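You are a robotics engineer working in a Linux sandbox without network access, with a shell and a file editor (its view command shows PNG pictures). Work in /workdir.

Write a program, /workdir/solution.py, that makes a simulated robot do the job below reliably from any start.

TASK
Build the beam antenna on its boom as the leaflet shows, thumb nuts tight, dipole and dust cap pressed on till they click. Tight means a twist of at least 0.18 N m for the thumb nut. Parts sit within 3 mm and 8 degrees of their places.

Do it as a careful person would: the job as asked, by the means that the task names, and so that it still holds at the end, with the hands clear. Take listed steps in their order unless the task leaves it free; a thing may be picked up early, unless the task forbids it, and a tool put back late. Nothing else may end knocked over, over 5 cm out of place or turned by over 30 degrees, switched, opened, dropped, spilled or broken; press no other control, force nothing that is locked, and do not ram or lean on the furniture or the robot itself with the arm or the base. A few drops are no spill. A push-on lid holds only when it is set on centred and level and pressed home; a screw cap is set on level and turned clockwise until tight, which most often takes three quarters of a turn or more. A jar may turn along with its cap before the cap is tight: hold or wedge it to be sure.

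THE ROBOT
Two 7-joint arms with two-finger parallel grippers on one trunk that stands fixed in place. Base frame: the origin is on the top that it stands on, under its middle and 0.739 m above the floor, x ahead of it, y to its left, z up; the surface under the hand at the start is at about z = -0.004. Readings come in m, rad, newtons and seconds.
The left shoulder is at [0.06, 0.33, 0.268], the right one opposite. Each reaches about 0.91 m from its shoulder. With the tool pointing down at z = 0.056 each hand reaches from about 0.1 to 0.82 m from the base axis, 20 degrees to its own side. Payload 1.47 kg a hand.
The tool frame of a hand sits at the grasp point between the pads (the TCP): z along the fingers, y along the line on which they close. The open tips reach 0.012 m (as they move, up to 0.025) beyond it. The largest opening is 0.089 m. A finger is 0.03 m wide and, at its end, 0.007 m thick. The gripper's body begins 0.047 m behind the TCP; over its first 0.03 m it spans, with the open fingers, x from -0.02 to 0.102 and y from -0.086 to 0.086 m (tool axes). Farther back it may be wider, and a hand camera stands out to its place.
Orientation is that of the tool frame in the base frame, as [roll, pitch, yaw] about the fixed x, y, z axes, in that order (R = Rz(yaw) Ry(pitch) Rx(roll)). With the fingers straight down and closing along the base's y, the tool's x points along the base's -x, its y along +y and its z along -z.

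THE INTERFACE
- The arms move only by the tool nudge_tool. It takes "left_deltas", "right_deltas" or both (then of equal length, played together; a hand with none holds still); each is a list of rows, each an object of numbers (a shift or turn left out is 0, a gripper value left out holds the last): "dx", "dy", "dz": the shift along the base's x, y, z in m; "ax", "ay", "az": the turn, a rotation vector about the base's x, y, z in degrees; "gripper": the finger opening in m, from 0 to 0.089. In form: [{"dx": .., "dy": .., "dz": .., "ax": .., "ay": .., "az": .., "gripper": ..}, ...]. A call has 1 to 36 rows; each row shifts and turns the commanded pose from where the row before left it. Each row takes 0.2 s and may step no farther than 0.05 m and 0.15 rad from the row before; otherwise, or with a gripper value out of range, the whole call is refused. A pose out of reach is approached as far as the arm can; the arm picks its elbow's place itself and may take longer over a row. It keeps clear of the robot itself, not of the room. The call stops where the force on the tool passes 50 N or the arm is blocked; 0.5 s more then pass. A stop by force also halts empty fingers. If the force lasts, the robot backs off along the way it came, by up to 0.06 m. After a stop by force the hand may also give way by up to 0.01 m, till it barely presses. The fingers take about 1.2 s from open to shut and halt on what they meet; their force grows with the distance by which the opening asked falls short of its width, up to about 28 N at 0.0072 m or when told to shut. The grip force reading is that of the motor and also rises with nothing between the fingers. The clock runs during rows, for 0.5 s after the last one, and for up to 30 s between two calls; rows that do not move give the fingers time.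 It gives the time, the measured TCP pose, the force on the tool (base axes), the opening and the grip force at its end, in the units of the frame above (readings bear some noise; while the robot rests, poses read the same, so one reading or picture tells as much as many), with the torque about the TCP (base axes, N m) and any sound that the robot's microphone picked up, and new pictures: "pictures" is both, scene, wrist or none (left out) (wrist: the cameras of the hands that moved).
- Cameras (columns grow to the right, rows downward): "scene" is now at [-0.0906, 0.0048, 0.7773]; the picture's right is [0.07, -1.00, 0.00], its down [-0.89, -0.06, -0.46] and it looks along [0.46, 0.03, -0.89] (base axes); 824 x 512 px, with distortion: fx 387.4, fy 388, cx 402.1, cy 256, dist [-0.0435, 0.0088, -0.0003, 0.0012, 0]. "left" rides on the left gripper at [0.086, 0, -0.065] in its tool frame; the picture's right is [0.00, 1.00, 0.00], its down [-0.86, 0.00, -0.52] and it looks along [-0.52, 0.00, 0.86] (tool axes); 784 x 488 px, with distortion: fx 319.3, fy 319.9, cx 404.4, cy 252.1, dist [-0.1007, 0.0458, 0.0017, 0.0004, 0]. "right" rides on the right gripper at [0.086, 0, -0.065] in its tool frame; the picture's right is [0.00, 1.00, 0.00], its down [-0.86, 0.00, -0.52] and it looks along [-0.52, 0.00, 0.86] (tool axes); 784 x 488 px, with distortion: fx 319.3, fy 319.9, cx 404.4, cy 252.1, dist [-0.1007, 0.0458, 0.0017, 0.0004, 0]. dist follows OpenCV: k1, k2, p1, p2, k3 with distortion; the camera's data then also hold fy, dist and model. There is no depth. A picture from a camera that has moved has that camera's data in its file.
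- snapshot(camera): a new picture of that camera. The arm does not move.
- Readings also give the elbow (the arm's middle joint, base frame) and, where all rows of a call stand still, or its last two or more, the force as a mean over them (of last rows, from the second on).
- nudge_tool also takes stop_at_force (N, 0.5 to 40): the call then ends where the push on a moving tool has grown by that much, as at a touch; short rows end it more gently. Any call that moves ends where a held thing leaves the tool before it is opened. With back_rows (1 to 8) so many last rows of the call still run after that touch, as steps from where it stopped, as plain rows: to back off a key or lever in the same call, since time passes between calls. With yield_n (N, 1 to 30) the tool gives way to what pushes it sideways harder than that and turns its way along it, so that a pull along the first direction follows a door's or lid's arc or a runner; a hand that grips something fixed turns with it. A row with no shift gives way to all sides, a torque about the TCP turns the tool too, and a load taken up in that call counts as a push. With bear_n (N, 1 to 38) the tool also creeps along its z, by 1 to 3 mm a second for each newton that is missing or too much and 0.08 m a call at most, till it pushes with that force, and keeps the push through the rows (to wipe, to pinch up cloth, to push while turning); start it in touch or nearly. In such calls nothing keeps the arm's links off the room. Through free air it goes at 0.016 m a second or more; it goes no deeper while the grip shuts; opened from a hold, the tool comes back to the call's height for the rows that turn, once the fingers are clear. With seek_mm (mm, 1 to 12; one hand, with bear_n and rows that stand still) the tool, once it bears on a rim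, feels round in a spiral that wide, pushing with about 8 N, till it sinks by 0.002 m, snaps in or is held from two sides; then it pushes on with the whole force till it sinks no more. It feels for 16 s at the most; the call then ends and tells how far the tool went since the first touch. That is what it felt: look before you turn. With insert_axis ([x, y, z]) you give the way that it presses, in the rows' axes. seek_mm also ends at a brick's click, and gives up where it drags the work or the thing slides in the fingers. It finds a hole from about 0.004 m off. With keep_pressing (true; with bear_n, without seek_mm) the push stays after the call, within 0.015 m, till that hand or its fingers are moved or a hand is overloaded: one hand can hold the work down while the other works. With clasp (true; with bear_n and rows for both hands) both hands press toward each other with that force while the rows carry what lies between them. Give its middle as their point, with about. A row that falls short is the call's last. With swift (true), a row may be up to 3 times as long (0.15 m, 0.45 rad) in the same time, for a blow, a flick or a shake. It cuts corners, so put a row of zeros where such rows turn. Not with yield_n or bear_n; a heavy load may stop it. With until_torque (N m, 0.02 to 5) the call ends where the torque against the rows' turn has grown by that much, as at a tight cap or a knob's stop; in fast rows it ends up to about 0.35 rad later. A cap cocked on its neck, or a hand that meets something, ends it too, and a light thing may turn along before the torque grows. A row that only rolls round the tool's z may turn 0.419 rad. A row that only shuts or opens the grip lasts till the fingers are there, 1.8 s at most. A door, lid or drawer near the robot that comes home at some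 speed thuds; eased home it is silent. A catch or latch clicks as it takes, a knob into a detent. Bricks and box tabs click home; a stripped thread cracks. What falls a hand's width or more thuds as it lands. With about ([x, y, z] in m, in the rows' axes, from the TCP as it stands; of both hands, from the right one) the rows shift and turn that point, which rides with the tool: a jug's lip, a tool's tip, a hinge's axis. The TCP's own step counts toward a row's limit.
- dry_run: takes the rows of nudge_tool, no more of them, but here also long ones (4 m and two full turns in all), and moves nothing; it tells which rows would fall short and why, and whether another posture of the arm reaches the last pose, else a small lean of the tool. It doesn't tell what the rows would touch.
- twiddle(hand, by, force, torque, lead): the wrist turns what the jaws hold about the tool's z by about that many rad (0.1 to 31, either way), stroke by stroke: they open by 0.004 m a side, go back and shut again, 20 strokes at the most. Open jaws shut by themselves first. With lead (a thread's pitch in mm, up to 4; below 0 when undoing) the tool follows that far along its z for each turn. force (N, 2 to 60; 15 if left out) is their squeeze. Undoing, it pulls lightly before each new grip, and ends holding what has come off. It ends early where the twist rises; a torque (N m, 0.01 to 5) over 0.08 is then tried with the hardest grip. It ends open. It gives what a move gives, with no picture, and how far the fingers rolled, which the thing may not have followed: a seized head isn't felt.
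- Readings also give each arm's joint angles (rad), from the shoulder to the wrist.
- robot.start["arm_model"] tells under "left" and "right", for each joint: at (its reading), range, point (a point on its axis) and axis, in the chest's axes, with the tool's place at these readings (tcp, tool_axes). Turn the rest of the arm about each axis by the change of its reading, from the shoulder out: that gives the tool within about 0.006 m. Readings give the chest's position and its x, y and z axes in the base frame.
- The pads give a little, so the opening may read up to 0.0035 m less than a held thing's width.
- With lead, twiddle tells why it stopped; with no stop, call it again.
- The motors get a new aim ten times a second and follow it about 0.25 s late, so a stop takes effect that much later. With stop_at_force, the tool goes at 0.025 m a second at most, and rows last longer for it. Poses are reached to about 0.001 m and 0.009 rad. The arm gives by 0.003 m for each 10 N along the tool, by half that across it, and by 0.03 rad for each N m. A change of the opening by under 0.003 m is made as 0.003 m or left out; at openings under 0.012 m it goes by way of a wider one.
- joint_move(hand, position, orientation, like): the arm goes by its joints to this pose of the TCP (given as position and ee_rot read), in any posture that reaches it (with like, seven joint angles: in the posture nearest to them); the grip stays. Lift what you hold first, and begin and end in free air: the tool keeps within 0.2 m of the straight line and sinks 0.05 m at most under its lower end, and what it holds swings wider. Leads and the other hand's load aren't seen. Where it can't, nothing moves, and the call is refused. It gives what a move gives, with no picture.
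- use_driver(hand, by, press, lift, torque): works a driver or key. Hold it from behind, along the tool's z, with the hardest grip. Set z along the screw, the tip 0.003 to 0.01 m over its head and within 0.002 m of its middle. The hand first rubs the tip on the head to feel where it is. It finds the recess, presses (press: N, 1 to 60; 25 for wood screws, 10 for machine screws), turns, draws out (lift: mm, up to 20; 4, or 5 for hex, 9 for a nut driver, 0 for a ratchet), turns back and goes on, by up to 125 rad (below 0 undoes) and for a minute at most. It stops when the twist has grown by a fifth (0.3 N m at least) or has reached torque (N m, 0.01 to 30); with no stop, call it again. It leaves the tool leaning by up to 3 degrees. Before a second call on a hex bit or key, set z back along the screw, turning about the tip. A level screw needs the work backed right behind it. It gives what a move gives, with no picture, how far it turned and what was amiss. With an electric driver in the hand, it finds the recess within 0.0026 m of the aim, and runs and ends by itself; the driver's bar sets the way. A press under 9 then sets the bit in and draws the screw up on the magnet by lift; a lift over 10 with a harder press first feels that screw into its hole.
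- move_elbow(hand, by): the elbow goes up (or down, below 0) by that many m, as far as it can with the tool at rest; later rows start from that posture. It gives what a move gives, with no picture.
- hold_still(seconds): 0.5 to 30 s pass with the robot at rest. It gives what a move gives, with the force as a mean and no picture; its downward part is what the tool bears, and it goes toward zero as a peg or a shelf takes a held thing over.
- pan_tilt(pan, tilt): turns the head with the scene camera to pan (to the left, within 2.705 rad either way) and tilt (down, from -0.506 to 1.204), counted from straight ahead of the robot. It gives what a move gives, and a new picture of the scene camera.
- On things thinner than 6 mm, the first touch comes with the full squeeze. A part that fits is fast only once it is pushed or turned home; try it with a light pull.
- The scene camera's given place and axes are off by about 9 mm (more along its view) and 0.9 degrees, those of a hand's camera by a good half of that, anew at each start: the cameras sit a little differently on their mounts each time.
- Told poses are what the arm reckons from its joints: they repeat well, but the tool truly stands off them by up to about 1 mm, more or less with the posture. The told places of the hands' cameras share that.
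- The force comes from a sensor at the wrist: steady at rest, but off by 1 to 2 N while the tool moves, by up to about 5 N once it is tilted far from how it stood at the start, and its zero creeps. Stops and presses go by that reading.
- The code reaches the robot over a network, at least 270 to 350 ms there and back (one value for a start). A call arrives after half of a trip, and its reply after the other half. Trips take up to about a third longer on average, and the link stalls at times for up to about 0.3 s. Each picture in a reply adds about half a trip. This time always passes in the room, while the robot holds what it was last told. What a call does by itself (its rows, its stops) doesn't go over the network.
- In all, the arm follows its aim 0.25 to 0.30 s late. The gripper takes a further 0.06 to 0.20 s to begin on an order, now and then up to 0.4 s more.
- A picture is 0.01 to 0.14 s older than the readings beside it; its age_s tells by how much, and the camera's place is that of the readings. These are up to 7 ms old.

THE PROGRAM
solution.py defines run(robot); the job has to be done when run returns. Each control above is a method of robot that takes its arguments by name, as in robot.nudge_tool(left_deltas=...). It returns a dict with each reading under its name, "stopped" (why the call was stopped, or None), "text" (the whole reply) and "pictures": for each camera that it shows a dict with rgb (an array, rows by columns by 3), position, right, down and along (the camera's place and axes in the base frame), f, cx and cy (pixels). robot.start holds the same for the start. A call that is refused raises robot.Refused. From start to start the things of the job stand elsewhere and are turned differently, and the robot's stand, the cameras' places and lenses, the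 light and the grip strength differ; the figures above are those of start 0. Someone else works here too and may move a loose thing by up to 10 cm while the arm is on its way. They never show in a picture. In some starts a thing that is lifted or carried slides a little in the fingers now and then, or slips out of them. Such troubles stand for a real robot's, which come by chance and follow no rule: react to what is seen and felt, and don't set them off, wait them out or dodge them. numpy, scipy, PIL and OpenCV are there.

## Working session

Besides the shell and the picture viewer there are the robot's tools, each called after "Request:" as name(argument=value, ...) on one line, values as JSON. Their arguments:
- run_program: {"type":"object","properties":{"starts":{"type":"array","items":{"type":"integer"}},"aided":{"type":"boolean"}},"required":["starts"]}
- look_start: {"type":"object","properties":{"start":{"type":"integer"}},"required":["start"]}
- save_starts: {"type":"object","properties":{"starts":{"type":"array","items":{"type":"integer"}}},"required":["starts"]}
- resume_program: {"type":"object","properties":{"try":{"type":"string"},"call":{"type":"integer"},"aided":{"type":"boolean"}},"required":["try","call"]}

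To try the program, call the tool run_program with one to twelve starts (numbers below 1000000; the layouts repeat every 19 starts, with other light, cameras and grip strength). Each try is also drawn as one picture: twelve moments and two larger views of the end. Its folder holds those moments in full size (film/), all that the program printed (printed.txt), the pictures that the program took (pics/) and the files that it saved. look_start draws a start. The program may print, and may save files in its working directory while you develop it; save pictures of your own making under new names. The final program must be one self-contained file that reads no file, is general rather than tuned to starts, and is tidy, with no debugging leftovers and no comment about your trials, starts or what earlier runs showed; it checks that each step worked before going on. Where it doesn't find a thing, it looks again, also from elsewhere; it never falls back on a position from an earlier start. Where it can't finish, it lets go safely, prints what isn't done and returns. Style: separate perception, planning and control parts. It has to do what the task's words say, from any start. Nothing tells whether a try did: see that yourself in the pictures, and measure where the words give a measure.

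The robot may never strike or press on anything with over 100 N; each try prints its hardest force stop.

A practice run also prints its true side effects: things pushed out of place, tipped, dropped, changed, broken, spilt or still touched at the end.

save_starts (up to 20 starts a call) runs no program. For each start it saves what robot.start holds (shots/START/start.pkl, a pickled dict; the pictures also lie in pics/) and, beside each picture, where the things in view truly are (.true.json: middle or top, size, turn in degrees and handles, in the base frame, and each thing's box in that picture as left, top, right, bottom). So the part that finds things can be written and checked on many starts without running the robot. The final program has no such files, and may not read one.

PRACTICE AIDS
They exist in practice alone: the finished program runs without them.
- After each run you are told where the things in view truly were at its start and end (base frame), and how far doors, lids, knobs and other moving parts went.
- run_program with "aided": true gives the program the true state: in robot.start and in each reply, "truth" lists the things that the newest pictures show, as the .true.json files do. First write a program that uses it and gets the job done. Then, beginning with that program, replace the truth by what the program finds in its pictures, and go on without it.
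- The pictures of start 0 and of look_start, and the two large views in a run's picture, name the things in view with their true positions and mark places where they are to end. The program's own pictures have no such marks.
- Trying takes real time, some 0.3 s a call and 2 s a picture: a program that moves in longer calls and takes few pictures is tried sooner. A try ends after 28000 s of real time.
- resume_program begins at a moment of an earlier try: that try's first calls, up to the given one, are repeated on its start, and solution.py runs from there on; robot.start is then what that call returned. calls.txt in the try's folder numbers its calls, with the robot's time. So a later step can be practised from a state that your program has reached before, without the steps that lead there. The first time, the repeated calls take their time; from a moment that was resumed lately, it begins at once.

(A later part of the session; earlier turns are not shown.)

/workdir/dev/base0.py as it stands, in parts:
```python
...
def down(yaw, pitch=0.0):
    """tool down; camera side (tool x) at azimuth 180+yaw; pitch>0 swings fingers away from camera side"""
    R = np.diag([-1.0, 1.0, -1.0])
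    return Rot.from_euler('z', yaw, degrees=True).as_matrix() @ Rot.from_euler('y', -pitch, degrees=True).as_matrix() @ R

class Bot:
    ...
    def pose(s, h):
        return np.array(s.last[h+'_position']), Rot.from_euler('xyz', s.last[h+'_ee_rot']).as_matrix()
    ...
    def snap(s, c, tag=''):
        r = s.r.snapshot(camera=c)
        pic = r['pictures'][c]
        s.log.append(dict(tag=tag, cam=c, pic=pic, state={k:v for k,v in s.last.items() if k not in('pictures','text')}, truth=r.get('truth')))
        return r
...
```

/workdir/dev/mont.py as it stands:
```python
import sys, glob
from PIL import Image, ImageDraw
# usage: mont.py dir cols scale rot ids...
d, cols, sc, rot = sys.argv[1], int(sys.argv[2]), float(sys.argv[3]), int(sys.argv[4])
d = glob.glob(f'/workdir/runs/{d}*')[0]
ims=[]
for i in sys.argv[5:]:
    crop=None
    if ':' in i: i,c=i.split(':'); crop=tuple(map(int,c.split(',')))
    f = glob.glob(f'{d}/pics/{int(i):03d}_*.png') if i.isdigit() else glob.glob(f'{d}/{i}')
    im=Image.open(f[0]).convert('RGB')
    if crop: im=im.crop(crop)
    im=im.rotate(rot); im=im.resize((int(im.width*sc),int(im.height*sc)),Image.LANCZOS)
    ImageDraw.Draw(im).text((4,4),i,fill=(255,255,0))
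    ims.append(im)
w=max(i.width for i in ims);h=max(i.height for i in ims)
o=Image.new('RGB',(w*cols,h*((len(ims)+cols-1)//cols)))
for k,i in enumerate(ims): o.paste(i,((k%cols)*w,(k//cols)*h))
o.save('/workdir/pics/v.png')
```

View /workdir/pics/v2.png

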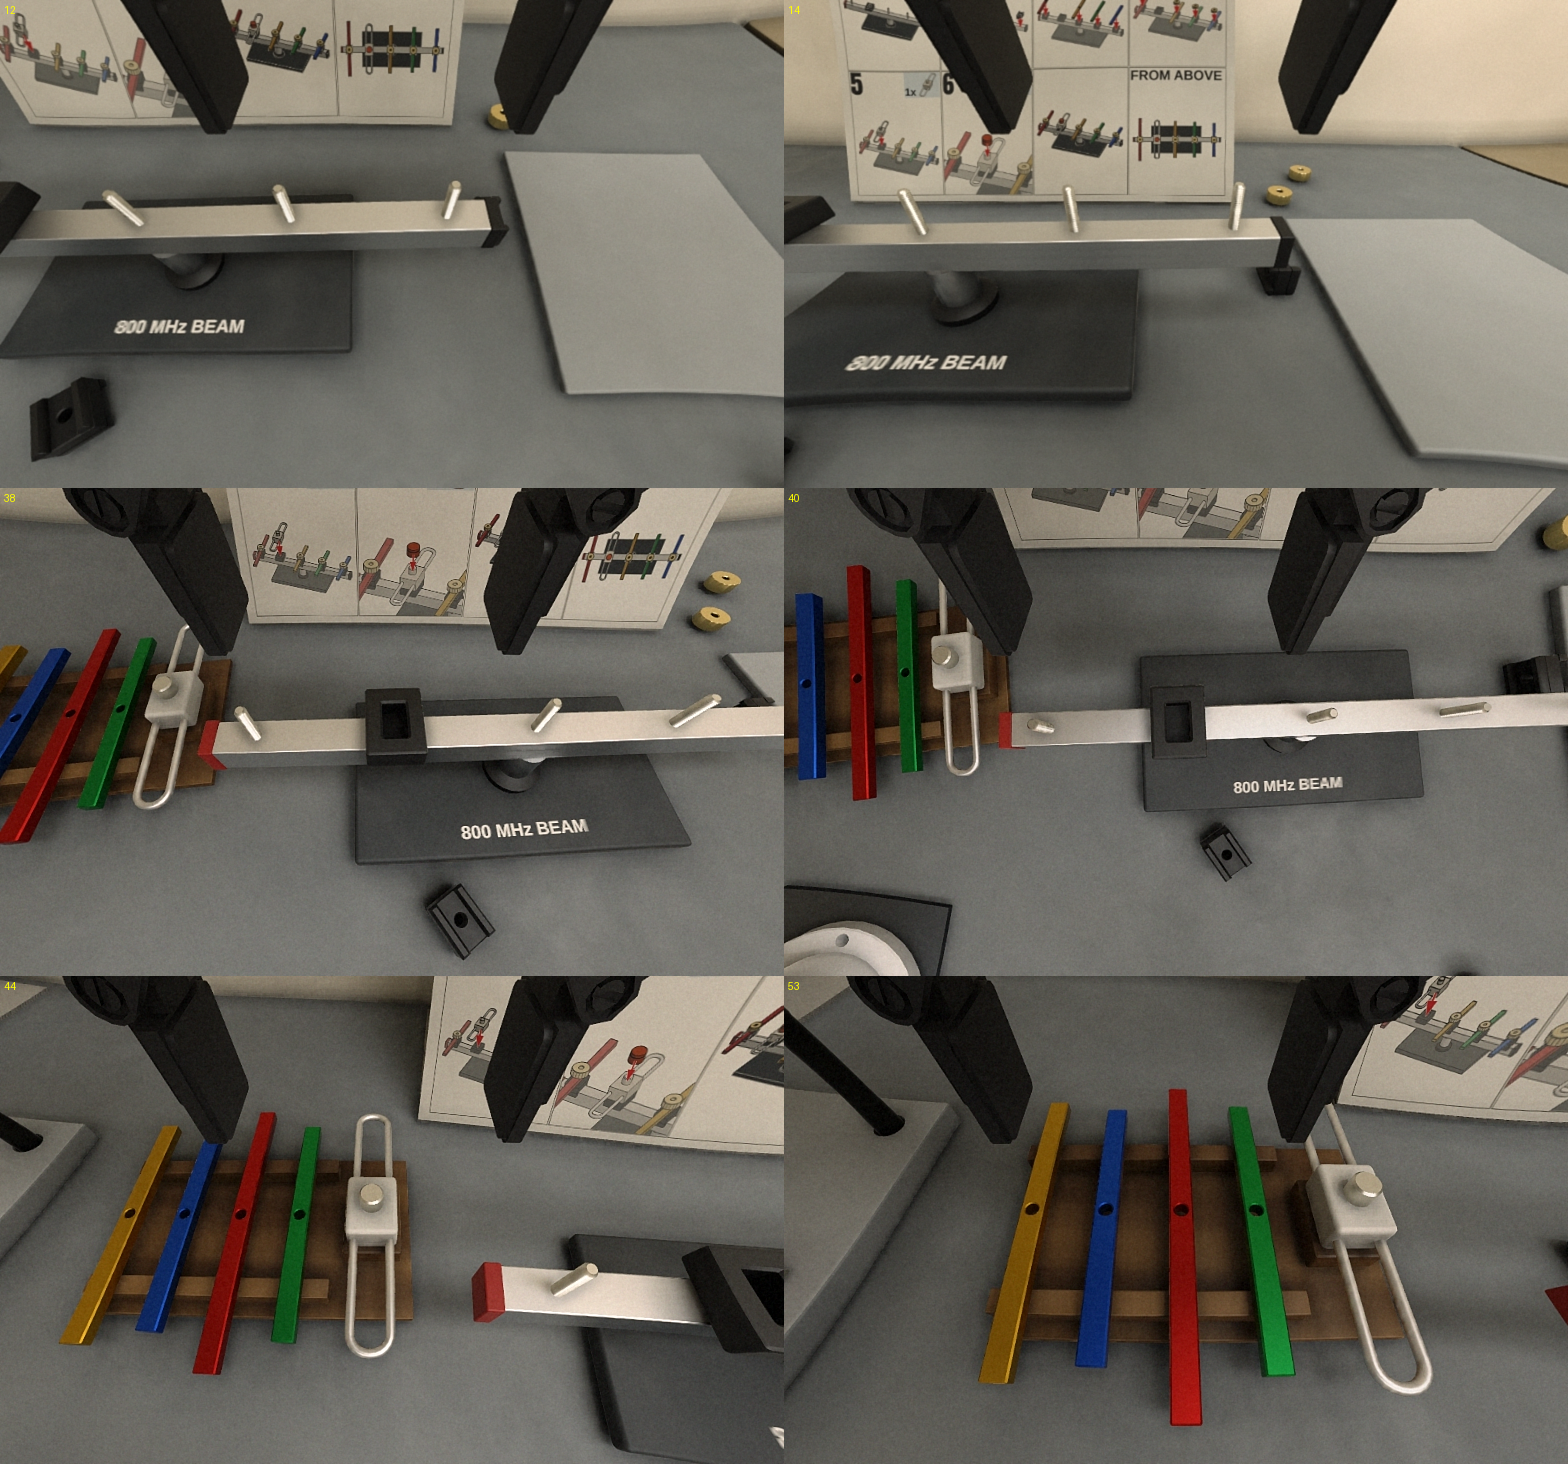

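View /workdir/pics/v.png

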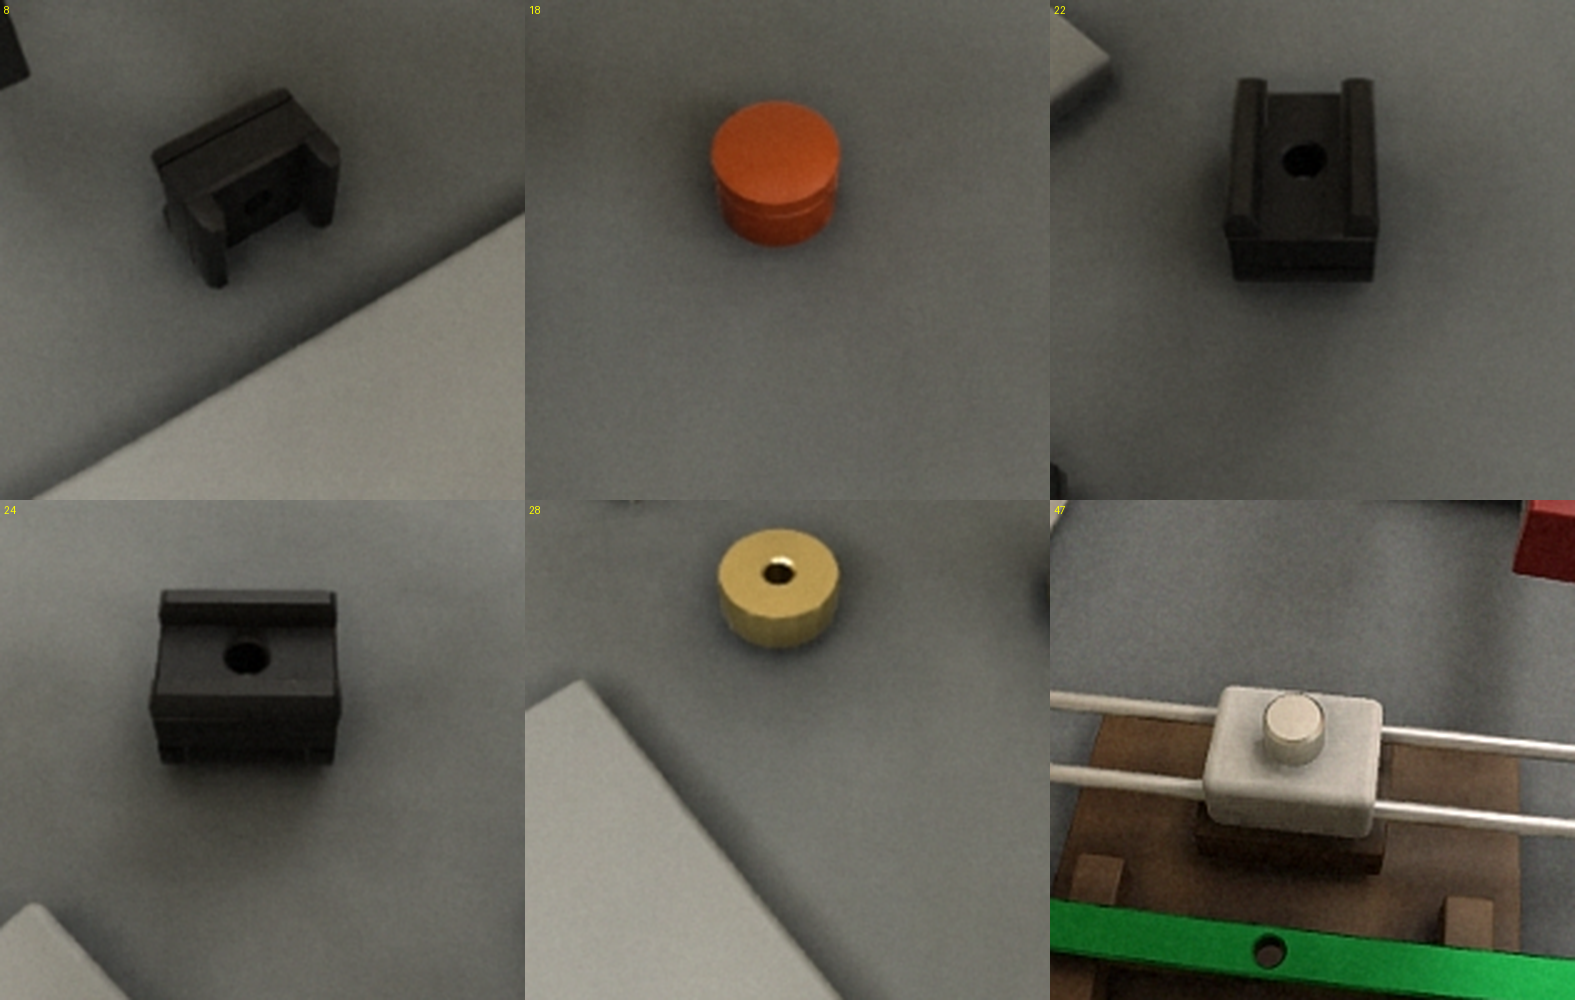

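```bash
cd /workdir; cat > dev/k0.py <<'EOF'
import numpy as np, pickle
from scipy.spatial.transform import Rotation as Rot
np.set_printoptions(precision=4, suppress=True, linewidth=160)
for st in (0,5):
  s=pickle.load(open(f'/workdir/shots/{st}/start.pkl','rb'))
  for h in ('left','right'):
    m=s['arm_model'][h]
    P=np.array(m['point']);A=np.array(m['axis']);A/=np.linalg.norm(A,axis=1)[:,None]
    R=np.eye(3);t=np.zeros(3)
    out=[]
    for i in range(7):
        out.append(np.r_[R@P[i]+t,R@A[i]])
        Ri=Rot.from_rotvec(A[i]*(0-m['at'][i])).as_matrix()
        t=t+R@(P[i]-Ri@P[i]);R=R@Ri
    if st==0: print(h);print(np.array(out))
    print(R@m['tcp']+t, (R@np.array(m['tool_axes']).T).ravel(), s['chest position'])
for st in range(19):
  s=pickle.load(open(f'/workdir/shots/{st}/start.pkl','rb'))
  print(st, s['left_position'], s['left_ee_rot'][2], s['right_position'], s['right_ee_rot'][2], s['head pan, tilt'], [ (s['pictures'][c]['f']) for c in ('scene','left','right')], [int(s['pictures'][c]['rgb'].mean()) for c in ('scene','left','right')])
EOF
python3 dev/k0.py; python3 -c "
import pkgutil; print([m.name for m in pkgutil.iter_modules() if 'site-packages' in str(m.module_finder)])"; which gcc g++ cc
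```

```text
left
[[ 0.06    0.33    0.      0.      0.     -1.    ]
 [ 0.06    0.33    0.      0.0001  1.      0.    ]
 [ 0.06    0.33    0.2931  0.0001 -0.     -1.    ]
 [ 0.1125  0.33    0.293  -0.      1.      0.    ]
 [ 0.035   0.33    0.6355 -0.      0.     -1.    ]
 [ 0.035   0.33    0.6355 -0.      1.      0.    ]
 [-0.041   0.33    0.7325 -0.      0.     -1.    ]]
[-0.041   0.3299  0.8823] [-1.      0.0001  0.     -0.0001 -1.     -0.      0.     -0.      1.    ] [0.0, 0.0001, 0.2679]
right
[[ 0.06   -0.33    0.      0.      0.      1.    ]
 [ 0.06   -0.33    0.      0.      1.      0.    ]
 [ 0.06   -0.33    0.2931 -0.0001 -0.      1.    ]
 [ 0.1125 -0.33    0.2931  0.      1.     -0.    ]
 [ 0.035  -0.33    0.6356 -0.0001  0.0001  1.    ]
 [ 0.035  -0.33    0.6356 -0.0001  1.     -0.0001]
 [-0.041  -0.3299  0.7326 -0.0001  0.      1.    ]]
[-0.041  -0.3299  0.8824] [-1.      0.     -0.0001 -0.     -1.      0.     -0.0001  0.      1.    ] [0.0, 0.0001, 0.2679]
[-0.0411  0.3301  0.8823] [-1.      0.0001 -0.0001 -0.0001 -1.      0.     -0.0001  0.      1.    ] [0.0, -0.0001, 0.2679]
[-0.041  -0.3299  0.8823] [-1.     -0.0001 -0.      0.0001 -1.     -0.0001 -0.     -0.0001  1.    ] [0.0, -0.0001, 0.2679]
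0 [0.4109, 0.2135, 0.2966] -3.141 [0.4449, -0.1278, 0.28] -3.141 [0.068, 1.091] [387.4, 319.3, 319.3] [124, 102, 124]
1 [0.3687, 0.1304, 0.308] 3.14 [0.3907, -0.2475, 0.3488] -3.14 [0.023, 1.012] [333.1, 319.3, 319.3] [146, 114, 113]
2 [0.3394, 0.1954, 0.3456] 3.14 [0.4585, -0.0618, 0.3569] 3.14 [0.162, 1.08] [400.8, 319.3, 319.3] [121, 114, 130]
3 [0.4367, 0.3077, 0.2566] -3.142 [0.4573, -0.0664, 0.2571] -3.14 [0.042, 1.1] [404.4, 319.3, 319.3] [192, 107, 143]
4 [0.3882, 0.0535, 0.3196] -3.14 [0.4037, -0.3091, 0.3352] -3.141 [0.021, 1.047] [429.1, 319.3, 319.3] [143, 110, 118]
5 [0.3718, 0.1234, 0.3187] -3.141 [0.33, -0.2111, 0.3577] -3.141 [-0.03, 1.042] [416.9, 319.3, 319.3] [135, 105, 109]
6 [0.3742, 0.3326, 0.3417] 3.142 [0.4557, -0.0824, 0.2592] 3.14 [0.305, 1.138] [373.3, 319.3, 319.3] [124, 114, 116]
7 [0.5132, 0.408, 0.2926] 3.142 [0.3872, -0.0594, 0.3053] 3.14 [-0.031, 1.112] [407.7, 319.3, 319.3] [131, 125, 115]
8 [0.3631, 0.146, 0.339] 3.141 [0.3679, -0.1337, 0.3582] 3.141 [0.152, 1.103] [373.1, 319.3, 319.3] [153, 116, 111]
9 [0.3868, 0.0649, 0.2962] -3.141 [0.4369, -0.3329, 0.2523] 3.141 [-0.045, 1.051] [354.2, 319.3, 319.3] [153, 111, 121]
10 [0.3896, -0.0394, 0.2849] 3.141 [0.3579, -0.3454, 0.3317] -3.14 [-0.093, 1.11] [334.7, 319.3, 319.3] [144, 112, 119]
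11 [0.4493, 0.1098, 0.2674] 3.141 [0.3899, -0.2492, 0.2934] -3.142 [-0.175, 1.054] [410.8, 319.3, 319.3] [114, 107, 103]
12 [0.4208, 0.1934, 0.3137] -3.14 [0.3517, -0.1725, 0.3258] -3.141 [0.075, 1.023] [399.9, 319.3, 319.3] [143, 112, 105]
13 [0.3675, 0.1349, 0.3217] -3.141 [0.3535, -0.1686, 0.3516] -3.141 [0.021, 1.026] [334.9, 319.3, 319.3] [193, 113, 123]
14 [0.3847, 0.0729, 0.3306] 3.14 [0.3596, -0.2907, 0.3404] -3.141 [-0.07, 1.059] [363.0, 319.3, 319.3] [143, 99, 116]
15 [0.4621, 0.0261, 0.2822] -3.142 [0.3518, -0.3006, 0.3578] 3.141 [-0.052, 1.098] [395.2, 319.3, 319.3] [136, 107, 103]
16 [0.4357, 0.1566, 0.2716] -3.141 [0.4145, -0.2056, 0.2628] 3.141 [-0.061, 1.093] [412.3, 319.3, 319.3] [130, 117, 108]
17 [0.4367, 0.1539, 0.2765] -3.14 [0.3318, -0.2081, 0.3504] 3.142 [-0.058, 1.086] [371.0, 319.3, 319.3] [136, 106, 136]
18 [0.4824, 0.4085, 0.2753] 3.14 [0.379, -0.0995, 0.3491] 3.14 [0.162, 1.107] [348.4, 319.3, 319.3] [133, 109, 135]
['OpenGL', 'PIL', 'absl', 'etils', 'fsspec', 'glfw', 'importlib_resources', 'mujoco', 'numpy', 'scipy', 'typing_extensions', 'zipp']which: no gcc in (/usr/local/sbin:/usr/local/bin:/usr/sbin:/usr/bin:/sbin:/bin)
which: no g++ in (/usr/local/sbin:/usr/local/bin:/usr/sbin:/usr/bin:/sbin:/bin)
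which: no cc in (/usr/local/sbin:/usr/local/bin:/usr/sbin:/usr/bin:/sbin:/bin)
```

```bash
cd /workdir; cat > dev/kin0.py <<'EOF'

def skew(v):
    return np.array([[0, -v[2], v[1]], [v[2], 0, -v[0]], [-v[1], v[0], 0.0]])

class Kin:
    def __init__(s, model, chest):
        A = np.array(model['axis'], float); s.A = A/np.linalg.norm(A, axis=1)[:, None]
        s.P = np.array(model['point'])+chest; s.q0 = np.array(model['at'])
        s.tcp = np.array(model['tcp'])+chest
        s.R0 = Rot.from_matrix(np.array(model['tool_axes']).T).as_matrix()
        s.lo, s.hi = np.array(model['range']).T
        s.K = [skew(a) for a in s.A]
    def fk(s, q):
        q = np.atleast_2d(q); n = len(q)
        R = np.tile(np.eye(3), (n, 1, 1)); t = np.zeros((n, 3)); P = []; A = []
        for i in range(7):
            P.append(R@s.P[i]+t); A.append(R@s.A[i])
            d = (q[:, i]-s.q0[i])[:, None, None]
            R = R@(np.eye(3)+np.sin(d)*s.K[i]+(1-np.cos(d))*(s.K[i]@s.K[i]))
            t = P[-1]-R@s.P[i]
        return R@s.tcp+t, R@s.R0, np.stack(P, 1), np.stack(A, 1)
    def ik(s, p, R, q, free=(0,1,2,3,4,5,6), it=30):
        q = np.atleast_2d(q).astype(float).copy(); free = list(free)
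        for _ in range(it):
            t, Rt, P, A = s.fk(q)
            e = np.c_[p-t, 0.3*Rot.from_matrix(R@Rt.transpose(0, 2, 1)).as_rotvec()]
            J = np.concatenate([np.cross(A, t[:, None]-P), 0.3*A], 2).transpose(0, 2, 1)[:, :, free]
            dq = (J.transpose(0, 2, 1)@np.linalg.solve(J@J.transpose(0, 2, 1)+1e-5*np.eye(6), e[..., None]))[..., 0]
            dq /= np.maximum(1, np.abs(dq).max(1)/0.5)[:, None]
            q[:, free] += dq
        t, Rt, P, A = s.fk(q)
        e = np.c_[p-t, 0.3*Rot.from_matrix(R@Rt.transpose(0, 2, 1)).as_rotvec()]
        for j in (0,2,4,6): q[:, j] = (q[:, j]+np.pi) % (2*np.pi)-np.pi
        return q, np.linalg.norm(e, axis=1)
    def std(s, p, R, q3=0.0):
        w = np.array(p)-0.2*R[:, 2]-s.P[0]
        az = np.arctan2(w[1], w[0])*s.A[0][2]
        seeds = np.array([[az-q3, 0.0, q3, 2.4, 0, 0.8, k] for k in (-2, 0, 2)])
        q, e = s.ik(p, R, seeds, free=(0,1,3,4,5,6))
        return q[np.argmin(e)], e.min()
EOF
cat >> dev/base0.py <<'EOF'
    def kin(s, h):
        return Kin(s.r.start['arm_model'][h], np.array(s.r.start['chest position']))
    def jm(s, h, p, R, q3=0.0):
        q, e = s.kin(h).std(p, R, q3)
        try:
            s.last = s.r.joint_move(hand=h, position=[float(x) for x in p], orientation=[float(x) for x in Rot.from_matrix(R).as_euler('xyz')], like=[float(x) for x in q])
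        except s.r.Refused as ex:
            print('REFUSED', h, np.round(p,3), np.round(q,2), ex); return False
        p1, R1 = s.pose(h)
        print('jm', h, np.round(p,4), 'err', np.round((p1-p)*1000,1), np.round(np.degrees(Rot.from_matrix(R1@R.T).as_rotvec()),2), s.last['stopped'], s.last['time_s'], s.last[h+'_joint angles'], 'want', np.round(q,2))
        return True
    def rows(s, h, rows, **kw):
        s.last = s.r.nudge_tool(**{h+'_deltas': rows}, **kw); return s.show(h)
    def show(s, h):
        l = s.last
        print('  ', l['time_s'], l[h+'_position'], l[h+'_ee_rot'], 'F', l[h+'_force'], 'T', l[h+'_wrist_torque'], 'op', l[h+'_opening'], l[h+'_finger_force'], l['stopped'], {k:v for k,v in l.items() if k not in s.r.start and k!='truth' and 'allow' not in k})
        return l
EOF
cat dev/base0.py dev/kin0.py > solution.py; cat >> solution.py <<'EOF'
def run(robot):
    b = Bot(robot)
    t0=time.time()
    b.jm('left', [0.3,0.45,0.3], down(90))
    b.jm('right', [0.35,-0.2,0.25], down(0))
    for i in range(3): b.rows('right', [{}])
    b.rows('right', [{'dx':0.04}]*2)
    for i in range(2): b.rows('right', [{}])
    b.rows('right', [{'dx':-0.04}]*2)
    b.rows('right', [{'dy':0.04}]*2)
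    b.rows('right', [{'dy':-0.04}]*2)
    for i in range(6): b.rows('right', [{'dx':0.0002}])
    for i in range(6): b.rows('right', [{'dx':-0.0002}])
    b.rows('right', [{'dx':0.01}]*8)
    b.rows('right', [{'dx':-0.01}]*8)
    for g in (0.06,0.04,0.02,0.0):
        b.rows('right', [{'gripper':g}]); b.snap('right', f'g{g}')
    # other hand looks at this gripper
    b.jm('right', [0.33,-0.08,0.25], down(0))
    b.jm('left', [0.33,0.12,0.25], down(-90, 75))
    b.snap('left','grip')
    b.jm('right', [0.33,-0.08,0.25], down(90))
    b.snap('left','grip')
    b.rows('right', [{'gripper':0.045}]); b.snap('left','grip')
    b.rows('right', [{'gripper':0.089}]); b.snap('left','grip')
    b.snap('scene')
    b.jm('left', [0.3,0.35,0.3], down(-90))
    b.jm('right', [0.35,-0.25,0.2], down(180))
    for h,P in [('right',(0.11,-0.262)),('right',(0.061,-0.217)),('right',(0.086,-0.207)),('right',(0.174,-0.338)),('right',(0.162,-0.408)),('right',(0.135,-0.24)),('right',(0.143,-0.215)),('right',(0.2,-0.379)),('right',(0.112,-0.059)),('left',(0.11,-0.262)),('left',(0.061,-0.217)),('left',(0.174,-0.338))]:
        for yaw in (0,90,180,270):
            p0,R0=b.pose(h); d=np.r_[P,0.02]-p0
            az=np.degrees(np.arctan2(P[1]+0.33,P[0]-0.06))
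            w=np.degrees(Rot.from_matrix(down(az+yaw)@R0.T).as_rotvec())
            r=robot.dry_run(**{h+'_deltas':[dict(ax=w[0],ay=w[1],az=w[2],gripper=0.045),dict(dx=d[0],dy=d[1],dz=d[2]+0.05),dict(dz=-0.05)]})
            print(h,P,yaw,r['text'])
    print(time.time()-t0)
    pickle.dump(b.log, open('log.pkl','wb'))
    print(' '*3000)
EOF
```

```text
(no output)
```

Request:
run_program(starts=[9], aided=true)

```text
start 9: the program ran to its end; ended at 88 s after 93 calls; force stops 0; side effects: none; picture: runs/003_start9/film.png
truly, at the start (base frame, m): element saddle middle [0.385, -0.336, 0.012], turned -63.0 degrees; red element middle [0.324, 0.329, 0.015], turned -64.0 degrees; element saddle middle [0.489, -0.224, 0.004], turned -33.0 degrees; gold element middle [0.291, 0.397, 0.015], turned -64.0 degrees; element saddle middle [0.424, -0.429, 0.008], turned 130.0 degrees; green element middle [0.341, 0.295, 0.015], turned -64.0 degrees; element saddle middle [0.438, -0.335, 0.012], turned 143.0 degrees; blue element middle [0.307, 0.363, 0.015], turned -64.0 degrees; thumb nut middle [0.151, -0.15, 0.0], turned -45.0 degrees; thumb nut middle [0.606, -0.266, 0.0], turned -108.0 degrees; thumb nut middle [0.423, -0.546, 0.0], turned -13.0 degrees; thumb nut middle [0.372, -0.493, 0.0], turned -39.0 degrees; loop dipole middle [0.198, 0.104, 0.008], turned 14.0 degrees; dust cap middle [0.456, -0.149, 0.001], turned 152.0 degrees; parts board middle [0.356, -0.332, -0.003], turned -83.0 degrees; antenna leaflet middle [0.575, 0.035, 0.126], turned -85.0 degrees
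truly, at the end (base frame, m): element saddle middle [0.385, -0.336, 0.012], turned -63.0 degrees; red element middle [0.324, 0.329, 0.015], turned -64.0 degrees; element saddle middle [0.489, -0.224, 0.004], turned -33.0 degrees; gold element middle [0.291, 0.397, 0.015], turned -64.0 degrees; element saddle middle [0.424, -0.429, 0.008], turned 130.0 degrees; green element middle [0.341, 0.295, 0.015], turned -64.0 degrees; element saddle middle [0.438, -0.335, 0.012], turned 143.0 degrees; blue element middle [0.307, 0.363, 0.015], turned -64.0 degrees; thumb nut middle [0.151, -0.15, 0.0], turned -45.0 degrees; thumb nut middle [0.606, -0.266, 0.0], turned -108.0 degrees; thumb nut middle [0.423, -0.546, 0.0], turned -13.0 degrees; thumb nut middle [0.372, -0.493, 0.0], turned -39.0 degrees; loop dipole middle [0.198, 0.104, 0.008], turned 14.0 degrees; dust cap middle [0.456, -0.149, 0.001], turned 152.0 degrees; parts board middle [0.356, -0.332, -0.003], turned -83.0 degrees; antenna boom middle [0.343, -0.012, 0.041], turned -84.0 degrees
```

```bash
cd /workdir; cut -c1-330 runs/003*/printed.txt | sed 's/hand would fall short//'
```

```text
jm left [0.3  0.45 0.3 ] err [-0.1  0.   0.1] [ 0.   -0.32  0.22] None 2.3 [-0.456, -0.742, -0.007, 2.457, -0.002, 1.421, -2.028] want [-0.46 -0.74  0.    2.45  0.    1.42 -2.03]
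jm right [ 0.35 -0.2   0.25] err [ 0.   0.4 -0.1] [-0.32 -0.11  0.02] None 4.6 [0.44, -0.541, -0.012, 2.475, -0.012, 1.208, -2.707] want [ 0.42 -0.54  0.    2.48  0.    1.21 -2.72]
   5.7 [0.35, -0.1998, 0.2499] [-3.138, 0.004, 3.142] F [0.0, -0.1, 0.0] T [0.01, 0.0, 0.01] op 0.0888 0.1 None {'left_mean force': [0.23, -0.01, 0.02], 'right_mean force': [0.03, -0.12, -0.05]}
   6.8 [0.35, -0.1998, 0.2499] [-3.138, 0.004, 3.142] F [0.0, -0.1, 0.0] T [0.02, -0.01, 0.01] op 0.0888 0.2 None {'left_mean force': [0.24, -0.04, 0.02], 'right_mean force': [0.02, -0.11, -0.03]}
   7.8 [0.35, -0.1998, 0.2499] [-3.138, 0.004, 3.142] F [0.0, -0.2, 0.0] T [0.03, -0.01, 0.01] op 0.0888 0.0 None {'left_mean force': [0.24, -0.01, 0.01], 'right_mean force': [0.01, -0.12, -0.04]}
   9.3 [0.4301, -0.2005, 0.2495] [-3.138, 0.002, 3.142] F [-0.1, 0.1, -0.2] T [-0.02, -0.02, 0.0] op 0.0888 0.1 None {}
   10.4 [0.4303, -0.2002, 0.25] [-3.138, 0.004, 3.142] F [0.0, 0.0, 0.0] T [0.0, -0.01, 0.01] op 0.0888 0.1 None {'left_mean force': [0.23, -0.03, -0.05], 'right_mean force': [-0.06, 0.02, -0.06]}
   11.5 [0.4303, -0.2003, 0.25] [-3.138, 0.004, 3.142] F [-0.1, 0.0, 0.0] T [0.01, -0.02, 0.0] op 0.0888 0.0 None {'left_mean force': [0.21, -0.05, -0.05], 'right_mean force': [-0.05, 0.02, -0.04]}
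   12.9 [0.3494, -0.2003, 0.2492] [-3.14, 0.0, 3.142] F [0.0, -0.1, -0.1] T [0.02, 0.0, 0.01] op 0.0888 0.1 None {}
   15.0 [0.3505, -0.121, 0.25] [-3.14, 0.0, 3.142] F [-0.2, 0.1, -0.2] T [-0.02, -0.05, 0.0] op 0.0888 0.1 None {}
   17.0 [0.3499, -0.1997, 0.25] [-3.14, 0.0, 3.142] F [-0.2, -0.1, 0.0] T [0.01, -0.03, 0.0] op 0.0888 0.0 None {}
   18.1 [0.351, -0.1998, 0.2497] [-3.14, 0.0, 3.142] F [-0.2, -0.1, -0.1] T [0.01, -0.04, 0.0] op 0.0888 0.1 None {}
   19.2 [0.3509, -0.1997, 0.2498] [-3.14, 0.0, 3.142] F [-0.3, 0.0, -0.1] T [0.0, -0.04, 0.0] op 0.0888 0.1 None {}
   20.3 [0.3509, -0.1997, 0.2498] [-3.14, 0.0, 3.142] F [-0.2, 0.0, -0.1] T [-0.01, -0.04, 0.0] op 0.0888 0.1 None {}
   21.3 [0.3509, -0.1997, 0.2498] [-3.14, 0.0, 3.142] F [-0.2, -0.1, -0.1] T [0.01, -0.04, 0.01] op 0.0888 0.1 None {}
   22.4 [0.3509, -0.1997, 0.2498] [-3.14, 0.0, 3.142] F [-0.3, 0.0, -0.1] T [-0.01, -0.05, 0.0] op 0.0888 0.0 None {}
   23.5 [0.3518, -0.1999, 0.2499] [-3.14, 0.0, 3.142] F [-0.3, -0.2, 0.1] T [0.04, -0.05, 0.0] op 0.0888 0.1 None {}
   24.6 [0.3518, -0.1999, 0.2499] [-3.14, 0.0, 3.142] F [-0.3, -0.2, 0.1] T [0.02, -0.05, 0.01] op 0.0888 0.1 None {}
   25.7 [0.3509, -0.1998, 0.2499] [-3.14, 0.0, 3.142] F [-0.1, -0.2, 0.0] T [0.04, -0.01, 0.0] op 0.0888 0.1 None {}
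   26.7 [0.3509, -0.1998, 0.2499] [-3.14, 0.0, 3.142] F [-0.1, -0.1, 0.0] T [0.02, -0.02, 0.0] op 0.0888 0.0 None {}
   27.8 [0.3509, -0.1998, 0.2499] [-3.14, 0.0, 3.142] F [-0.2, -0.2, -0.1] T [0.03, -0.03, 0.01] op 0.0888 0.1 None {}
   29.0 [0.3509, -0.1998, 0.2499] [-3.14, 0.0, 3.142] F [-0.2, -0.2, -0.1] T [0.03, -0.02, 0.01] op 0.0888 0.1 None {}
   30.1 [0.3509, -0.1998, 0.2499] [-3.14, 0.0, 3.142] F [-0.2, -0.2, 0.0] T [0.03, -0.03, 0.0] op 0.0888 0.1 None {}
   33.4 [0.4298, -0.1997, 0.2503] [-3.14, 0.0, 3.142] F [-0.2, 0.0, 0.0] T [0.0, -0.02, 0.0] op 0.0888 0.0 None {}
   35.9 [0.3499, -0.1995, 0.2499] [-3.14, 0.0, -3.14] F [-0.1, 0.2, 0.1] T [-0.03, -0.02, 0.01] op 0.0888 0.1 None {}
   37.3 [0.3501, -0.1997, 0.2498] [-3.14, 0.0, 3.142] F [0.1, 0.0, -0.1] T [-0.01, 0.02, 0.0] op 0.06 0.1 None {'left_mean force': [0.33, 0.12, -0.06], 'right_mean force': [-0.01, 0.07, -0.03]}
   39.5 [0.3501, -0.1996, 0.2497] [-3.14, 0.0, 3.142] F [-0.1, 0.1, 0.0] T [-0.01, -0.01, 0.01] op 0.0401 0.1 None {'left_mean force': [0.4, 0.11, -0.08], 'right_mean force': [-0.01, 0.08, -0.02]}
   41.6 [0.3501, -0.1997, 0.2497] [-3.14, 0.0, 3.142] F [0.0, 0.0, 0.0] T [-0.01, 0.0, 0.01] op 0.0199 0.0 None {'left_mean force': [0.46, 0.19, -0.06], 'right_mean force': [-0.02, 0.08, -0.04]}
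   43.7 [0.3501, -0.1996, 0.2497] [-3.14, 0.0, 3.142] F [0.0, 0.1, 0.0] T [-0.02, 0.0, 0.0] op 0.0 22.2 None {'left_mean force': [0.44, 0.15, -0.1], 'right_mean force': [-0.03, 0.09, -0.06]}
jm right [ 0.33 -0.08  0.25] err [-0.4 -0.6 -0.3] [-0.09  0.11  0.02] None 46.4 [0.744, -0.358, 0.002, 2.335, 0.0, 1.166, -2.396] want [ 0.75 -0.36  0.    2.33  0.    1.16 -2.39]
jm left [0.33 0.12 0.25] err [ 0.2 -0.3 -0.2] [-0.   -0.05 -0.19] None 50.6 [-0.072, -0.443, 0.005, 2.806, 1.339, 1.435, 0.784] want [-0.07 -0.45  0.    2.81  1.34  1.43  0.79]
jm right [ 0.33 -0.08  0.25] err [-0.3  0.3  0. ] [ 0.11 -0.09  0.1 ] None 58.2 [0.71, -0.36, 0.033, 2.337, 0.012, 1.161, 2.306] want [ 0.75 -0.36  0.    2.33  0.    1.16  2.32]
   60.7 [0.3297, -0.0797, 0.2499] [-3.14, 0.002, -1.569] F [-0.1, 0.2, 0.0] T [-0.03, -0.01, 0.0] op 0.0451 0.0 None {'left_mean force': [0.43, 0.6, -0.67], 'right_mean force': [-0.05, 0.14, -0.02]}
   63.1 [0.3297, -0.0797, 0.2499] [-3.14, 0.002, -1.569] F [-0.1, 0.2, -0.1] T [-0.01, 0.0, 0.01] op 0.0888 0.1 None {'left_mean force': [0.45, 0.6, -0.71], 'right_mean force': [-0.07, 0.15, -0.01]}
jm left [0.3  0.35 0.3 ] err [-0.1  0.   0.1] [-0.29 -0.03  0.01] None 66.8 [-0.108, -0.841, 0.014, 2.508, 0.016, 1.475, 1.47] want [-0.08 -0.84  0.    2.51  0.    1.48  1.49]
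jm right [ 0.35 -0.25  0.2 ] err [0.  0.1 0.1] [ 0.21  0.11 -0.11] None 70.1 [0.262, -0.565, 0.005, 2.637, 0.007, 1.07, 0.264] want [ 0.27 -0.57  0.    2.64  0.    1.07  0.27]
right (0.11, -0.262) 0 right : row 2, 3 (row 2: the arm would meet the robot's body; short by 0.106 m and 0.0 rad; no clear posture reaches the last pose from here)
right (0.11, -0.262) 90 right : row 2, 3 (row 2: the arm would meet the robot's body; short by 0.084 m and 0.0 rad; no clear posture reaches the last pose from here)
right (0.11, -0.262) 180 right : row 2, 3 (row 2: joint 2, 4 at its end (1 is at the shoulder); short by 0.075 m and 0.0 rad; no clear posture reaches the last pose from here; it does with the tool turned by [-0.419, 0.314, 0.0] rad about the base axes)
right (0.11, -0.262) 270 right : row 2, 3 (row 2: the arm would meet the robot's body; short by 0.085 m and 0.0 rad; no clear posture reaches the last pose from here)
right (0.061, -0.217) 0 right : row 2, 3 (row 2: joint 4, 7 at its end (1 is at the shoulder); short by 0.106 m and 0.0 rad; no clear posture reaches the last pose from here)
right (0.061, -0.217) 90 right : row 2, 3 (row 2: joint 2, 4 at its end (1 is at the shoulder); short by 0.09 m and 0.0 rad; no clear posture reaches the last pose from here)
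right (0.061, -0.217) 180 right : row 2, 3 (row 2: joint 2, 4 at its end (1 is at the shoulder); short by 0.092 m and 0.0 rad; no clear posture reaches the last pose from here; it does with the tool turned by [-0.192, -0.192, 0.0] rad about the base axes)
right (0.061, -0.217) 270 right : row 2, 3 (row 2: joint 2, 4 at its end (1 is at the shoulder); short by 0.092 m and 0.0 rad; no clear posture reaches the last pose from here)
right (0.086, -0.207) 0 right : row 2, 3 (row 2: joint 4, 7 at its end (1 is at the shoulder); short by 0.095 m and 0.0 rad; no clear posture reaches the last pose from here; it does with the tool turned by [-0.506, 0.105, 0.0] rad about the base axes)
right (0.086, -0.207) 90 right : row 2, 3 (row 2: the arm would meet the robot's body; short by 0.068 m and 0.0 rad; no clear posture reaches the last pose from here; it does with the tool turned by [-0.436, -0.279, 0.0] rad about the base axes)
right (0.086, -0.207) 180 right : row 2, 3 (row 2: joint 2, 4 at its end (1 is at the shoulder); short by 0.063 m and 0.0 rad; another posture of the arm reaches the last pose)
right (0.086, -0.207) 270 right : row 2, 3 (row 2: the arm would meet the robot's body; short by 0.068 m and 0.0 rad; no clear posture reaches the last pose from here; it does with the tool turned by [-0.506, 0.105, 0.0] rad about the base axes)
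right (0.174, -0.338) 0 right : row 2, 3 (row 2: the arm would meet the robot's body; short by 0.084 m and 0.0 rad; no clear posture reaches the last pose from here)
right (0.174, -0.338) 90 right : row 2, 3 (row 2: the arm would meet the robot's body; short by 0.056 m and 0.0 rad; no clear posture reaches the last pose from here)
right (0.174, -0.338) 180 right : row 2, 3 (row 2: joint 2, 4 at its end (1 is at the shoulder); short by 0.042 m and 0.0 rad; no clear posture reaches the last pose from here; it does with the tool turned by [-0.175, 0.192, 0.0] rad about the base axes)
right (0.174, -0.338) 270 right : row 2, 3 (row 2: the arm would meet the robot's body; short by 0.058 m and 0.0 rad; no clear posture reaches the last pose from here)
right (0.162, -0.408) 0 right : row 2, 3 (row 2: the arm would meet the robot's body; short by 0.084 m and 0.0 rad; no clear posture reaches the last pose from here; it does with the tool turned by [0.314, 0.419, 0.0] rad about the base axes)
right (0.162, -0.408) 90 right : row 2, 3 (row 2: the arm would meet the robot's body; short by 0.062 m and 0.0 rad; no clear posture reaches the last pose from here)
right (0.162, -0.408) 180 right : row 2, 3 (row 2: joint 2, 4 at its end (1 is at the shoulder); short by 0.048 m and 0.0 rad; no clear posture reaches the last pose from here; it does with the tool turned by [0.209, -0.157, 0.0] rad about the base axes)
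right (0.162, -0.408) 270 right : row 2, 3 (row 2: the arm would meet the robot's body; short by 0.064 m and 0.0 rad; no clear posture reaches the last pose from here)
right (0.135, -0.24) 0 right : row 2, 3 (row 2: the arm would meet the robot's body; short by 0.088 m and 0.0 rad; no clear posture reaches the last pose from here)
right (0.135, -0.24) 90 right : row 2, 3 (row 2: the arm would meet the robot's body; short by 0.059 m and 0.0 rad; no clear posture reaches the last pose from here)
right (0.135, -0.24) 180 right : row 2, 3 (row 2: joint 2, 4 at its end (1 is at the shoulder); short by 0.047 m and 0.0 rad; no clear posture reaches the last pose from here; it does with the tool turned by [-0.262, -0.017, 0.0] rad about the base axes)
right (0.135, -0.24) 270 right : row 2, 3 (row 2: the arm would meet the robot's body; short by 0.059 m and 0.0 rad; no clear posture reaches the last pose from here)
right (0.143, -0.215) 0 right : row 2, 3 (row 2: the arm would meet the robot's body; short by 0.079 m and 0.0 rad; no clear posture reaches the last pose from here; it does with the tool turned by [-0.419, 0.314, 0.0] rad about the base axes)
right (0.143, -0.215) 90 right : row 2, 3 (row 2: the arm would meet the robot's body; short by 0.028 m and 0.0 rad; no clear posture reaches the last pose from here; it does with the tool turned by [-0.209, 0.157, 0.0] rad about the base axes)
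right (0.143, -0.215) 180 right : row 2, 3 (row 2: joint 2, 4 at its end (1 is at the shoulder); short by 0.025 m and 0.0 rad; another posture of the arm reaches the last pose)
right (0.143, -0.215) 270 right : row 2, 3 (row 2: the arm would meet the robot's body; short by 0.028 m and 0.0 rad; no clear posture reaches the last pose from here; it does with the tool turned by [-0.209, 0.157, 0.0] rad about the base axes)
right (0.2, -0.379) 0 right : row 2, 3 (row 2: the arm would meet the robot's body; short by 0.056 m and 0.0 rad; no clear posture reaches the last pose from here; it does with the tool turned by [-0.227, 0.471, 0.0] rad about the base axes)
right (0.2, -0.379) 90 right : row 2, 3 (row 2: the arm would meet the robot's body; short by 0.025 m and 0.0 rad; no clear posture reaches the last pose from here; it does with the tool turned by [0.087, 0.244, 0.0] rad about the base axes)
right (0.2, -0.379) 180 right : row 2, 3 (row 2: joint 2, 4 at its end (1 is at the shoulder); short by 0.013 m and 0.0 rad; another posture of the arm reaches the last pose)
right (0.2, -0.379) 270 right : row 2, 3 (row 2: the arm would meet the robot's body; short by 0.027 m and 0.0 rad; no clear posture reaches the last pose from here; it does with the tool turned by [0.087, 0.244, 0.0] rad about the base axes)
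right (0.112, -0.059) 0 every row is in reach
right (0.112, -0.059) 90 every row is in reach
right (0.112, -0.059) 180 every row is in reach
right (0.112, -0.059) 270 every row is in reach
left (0.11, -0.262) 0 left : row 2, 3 (row 2: the arm would meet the robot's body; short by 0.533 m and 0.0 rad; no clear posture reaches the last pose from here)
left (0.11, -0.262) 90 left : row 2, 3 (row 2: the arm would meet the other arm; short by 0.07 m and 0.0 rad; no clear posture reaches the last pose from here)
left (0.11, -0.262) 180 left : row 2, 3 (row 2: the arm would meet the other arm; short by 0.052 m and 0.0 rad; no clear posture reaches the last pose from here; it does with the tool turned by [-0.419, 0.314, 0.0] rad about the base axes)
left (0.11, -0.262) 270 left : row 2, 3 (row 2: the arm would meet the robot's body; short by 0.207 m and 0.0 rad; no clear posture reaches the last pose from here)
left (0.061, -0.217) 0 left : row 2, 3 (row 2: the arm would meet the robot's body; short by 0.595 m and 0.0 rad; no clear posture reaches the last pose from here)
left (0.061, -0.217) 90 left : row 2, 3 (row 2: the arm would meet the other arm; short by 0.069 m and 0.0 rad; no clear posture reaches the last pose from here)
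left (0.061, -0.217) 180 left : row 2, 3 (row 2: the arm would meet the other arm; short by 0.059 m and 0.0 rad; no clear posture reaches the last pose from here; it does with the tool turned by [-0.262, 0.0, 0.0] rad about the base axes)
left (0.061, -0.217) 270 left : row 2, 3 (row 2: the arm would meet the robot's body; short by 0.355 m and 0.0 rad; no clear posture reaches the last pose from here)
left (0.174, -0.338) 0 left : row 2, 3 (row 2: the arm would meet the robot's body; short by 0.452 m and 0.0 rad; no clear posture reaches the last pose from here)
left (0.174, -0.338) 90 left : row 2, 3 (row 2: the arm would meet the robot's body; short by 0.658 m and 0.0 rad; no clear posture reaches the last pose from here)
left (0.174, -0.338) 180 left : row 2, 3 (row 2: the arm would meet the robot's body; short by 0.049 m and 0.0 rad; no clear posture reaches the last pose from here; it does with the tool turned by [-0.175, 0.192, 0.0] rad about the base axes)
left (0.174, -0.338) 270 left : row 2, 3 (row 2: the arm would meet the robot's body; short by 0.066 m and 0.0 rad; no clear posture reaches the last pose from here)
70.28180813789368
                                                                                                                                                                                                                                                                                                                                          
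```

```bash
cd /workdir; ls runs/003*/pics/*.png | xargs -n1 basename | tr '\n' ' '; python3 dev/mont.py 003 2 1 0 39 41 43 45 46 35
```

```text
000_left.png 000_right.png 000_scene.png 033_right.png 036_right.png 038_right.png 040_right.png 044_left.png 047_left.png 049_left.png 051_left.png 053_scene.png Traceback (most recent call last):
  File "/workdir/dev/mont.py", line 11, in <module>
    im=Image.open(f[0]).convert('RGB')
                  ~^^^
IndexError: list index out of range
```

View /workdir/pics/v.png

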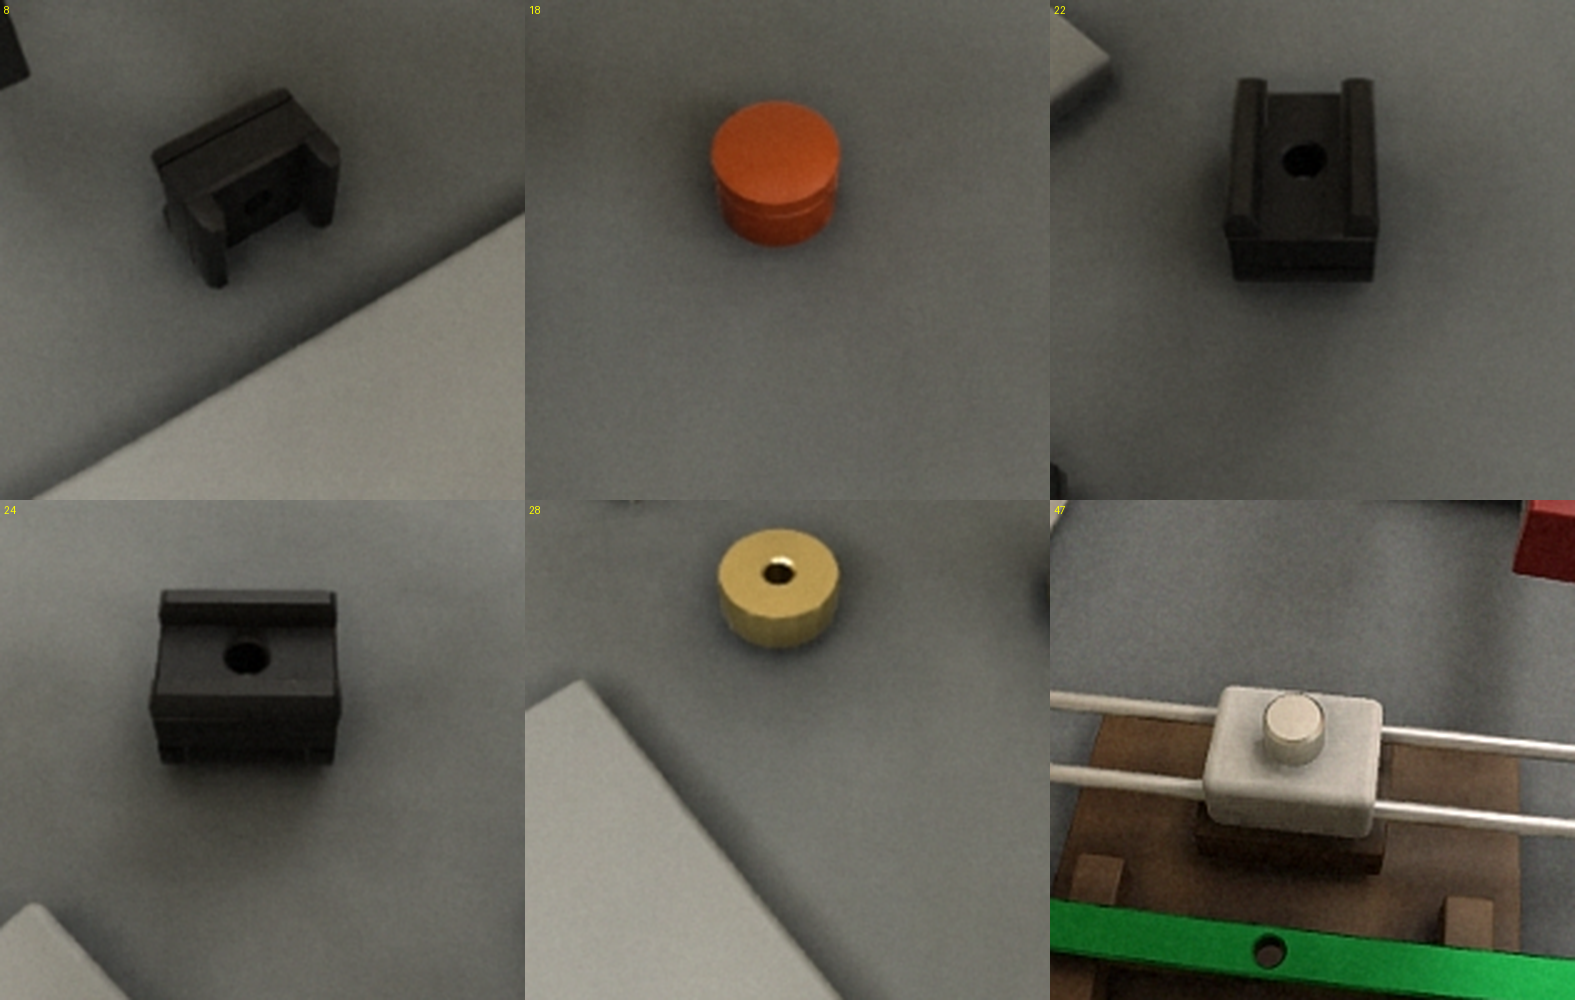

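```bash
cd /workdir; sed -i "s#^d, cols#import os\nif os.path.exists('/workdir/pics/v.png'): os.remove('/workdir/pics/v.png')\nd, cols#" dev/mont.py; python3 dev/mont.py 003 2 0.9 0 44 47 51 53 38 40
```

```text
(no output)
```

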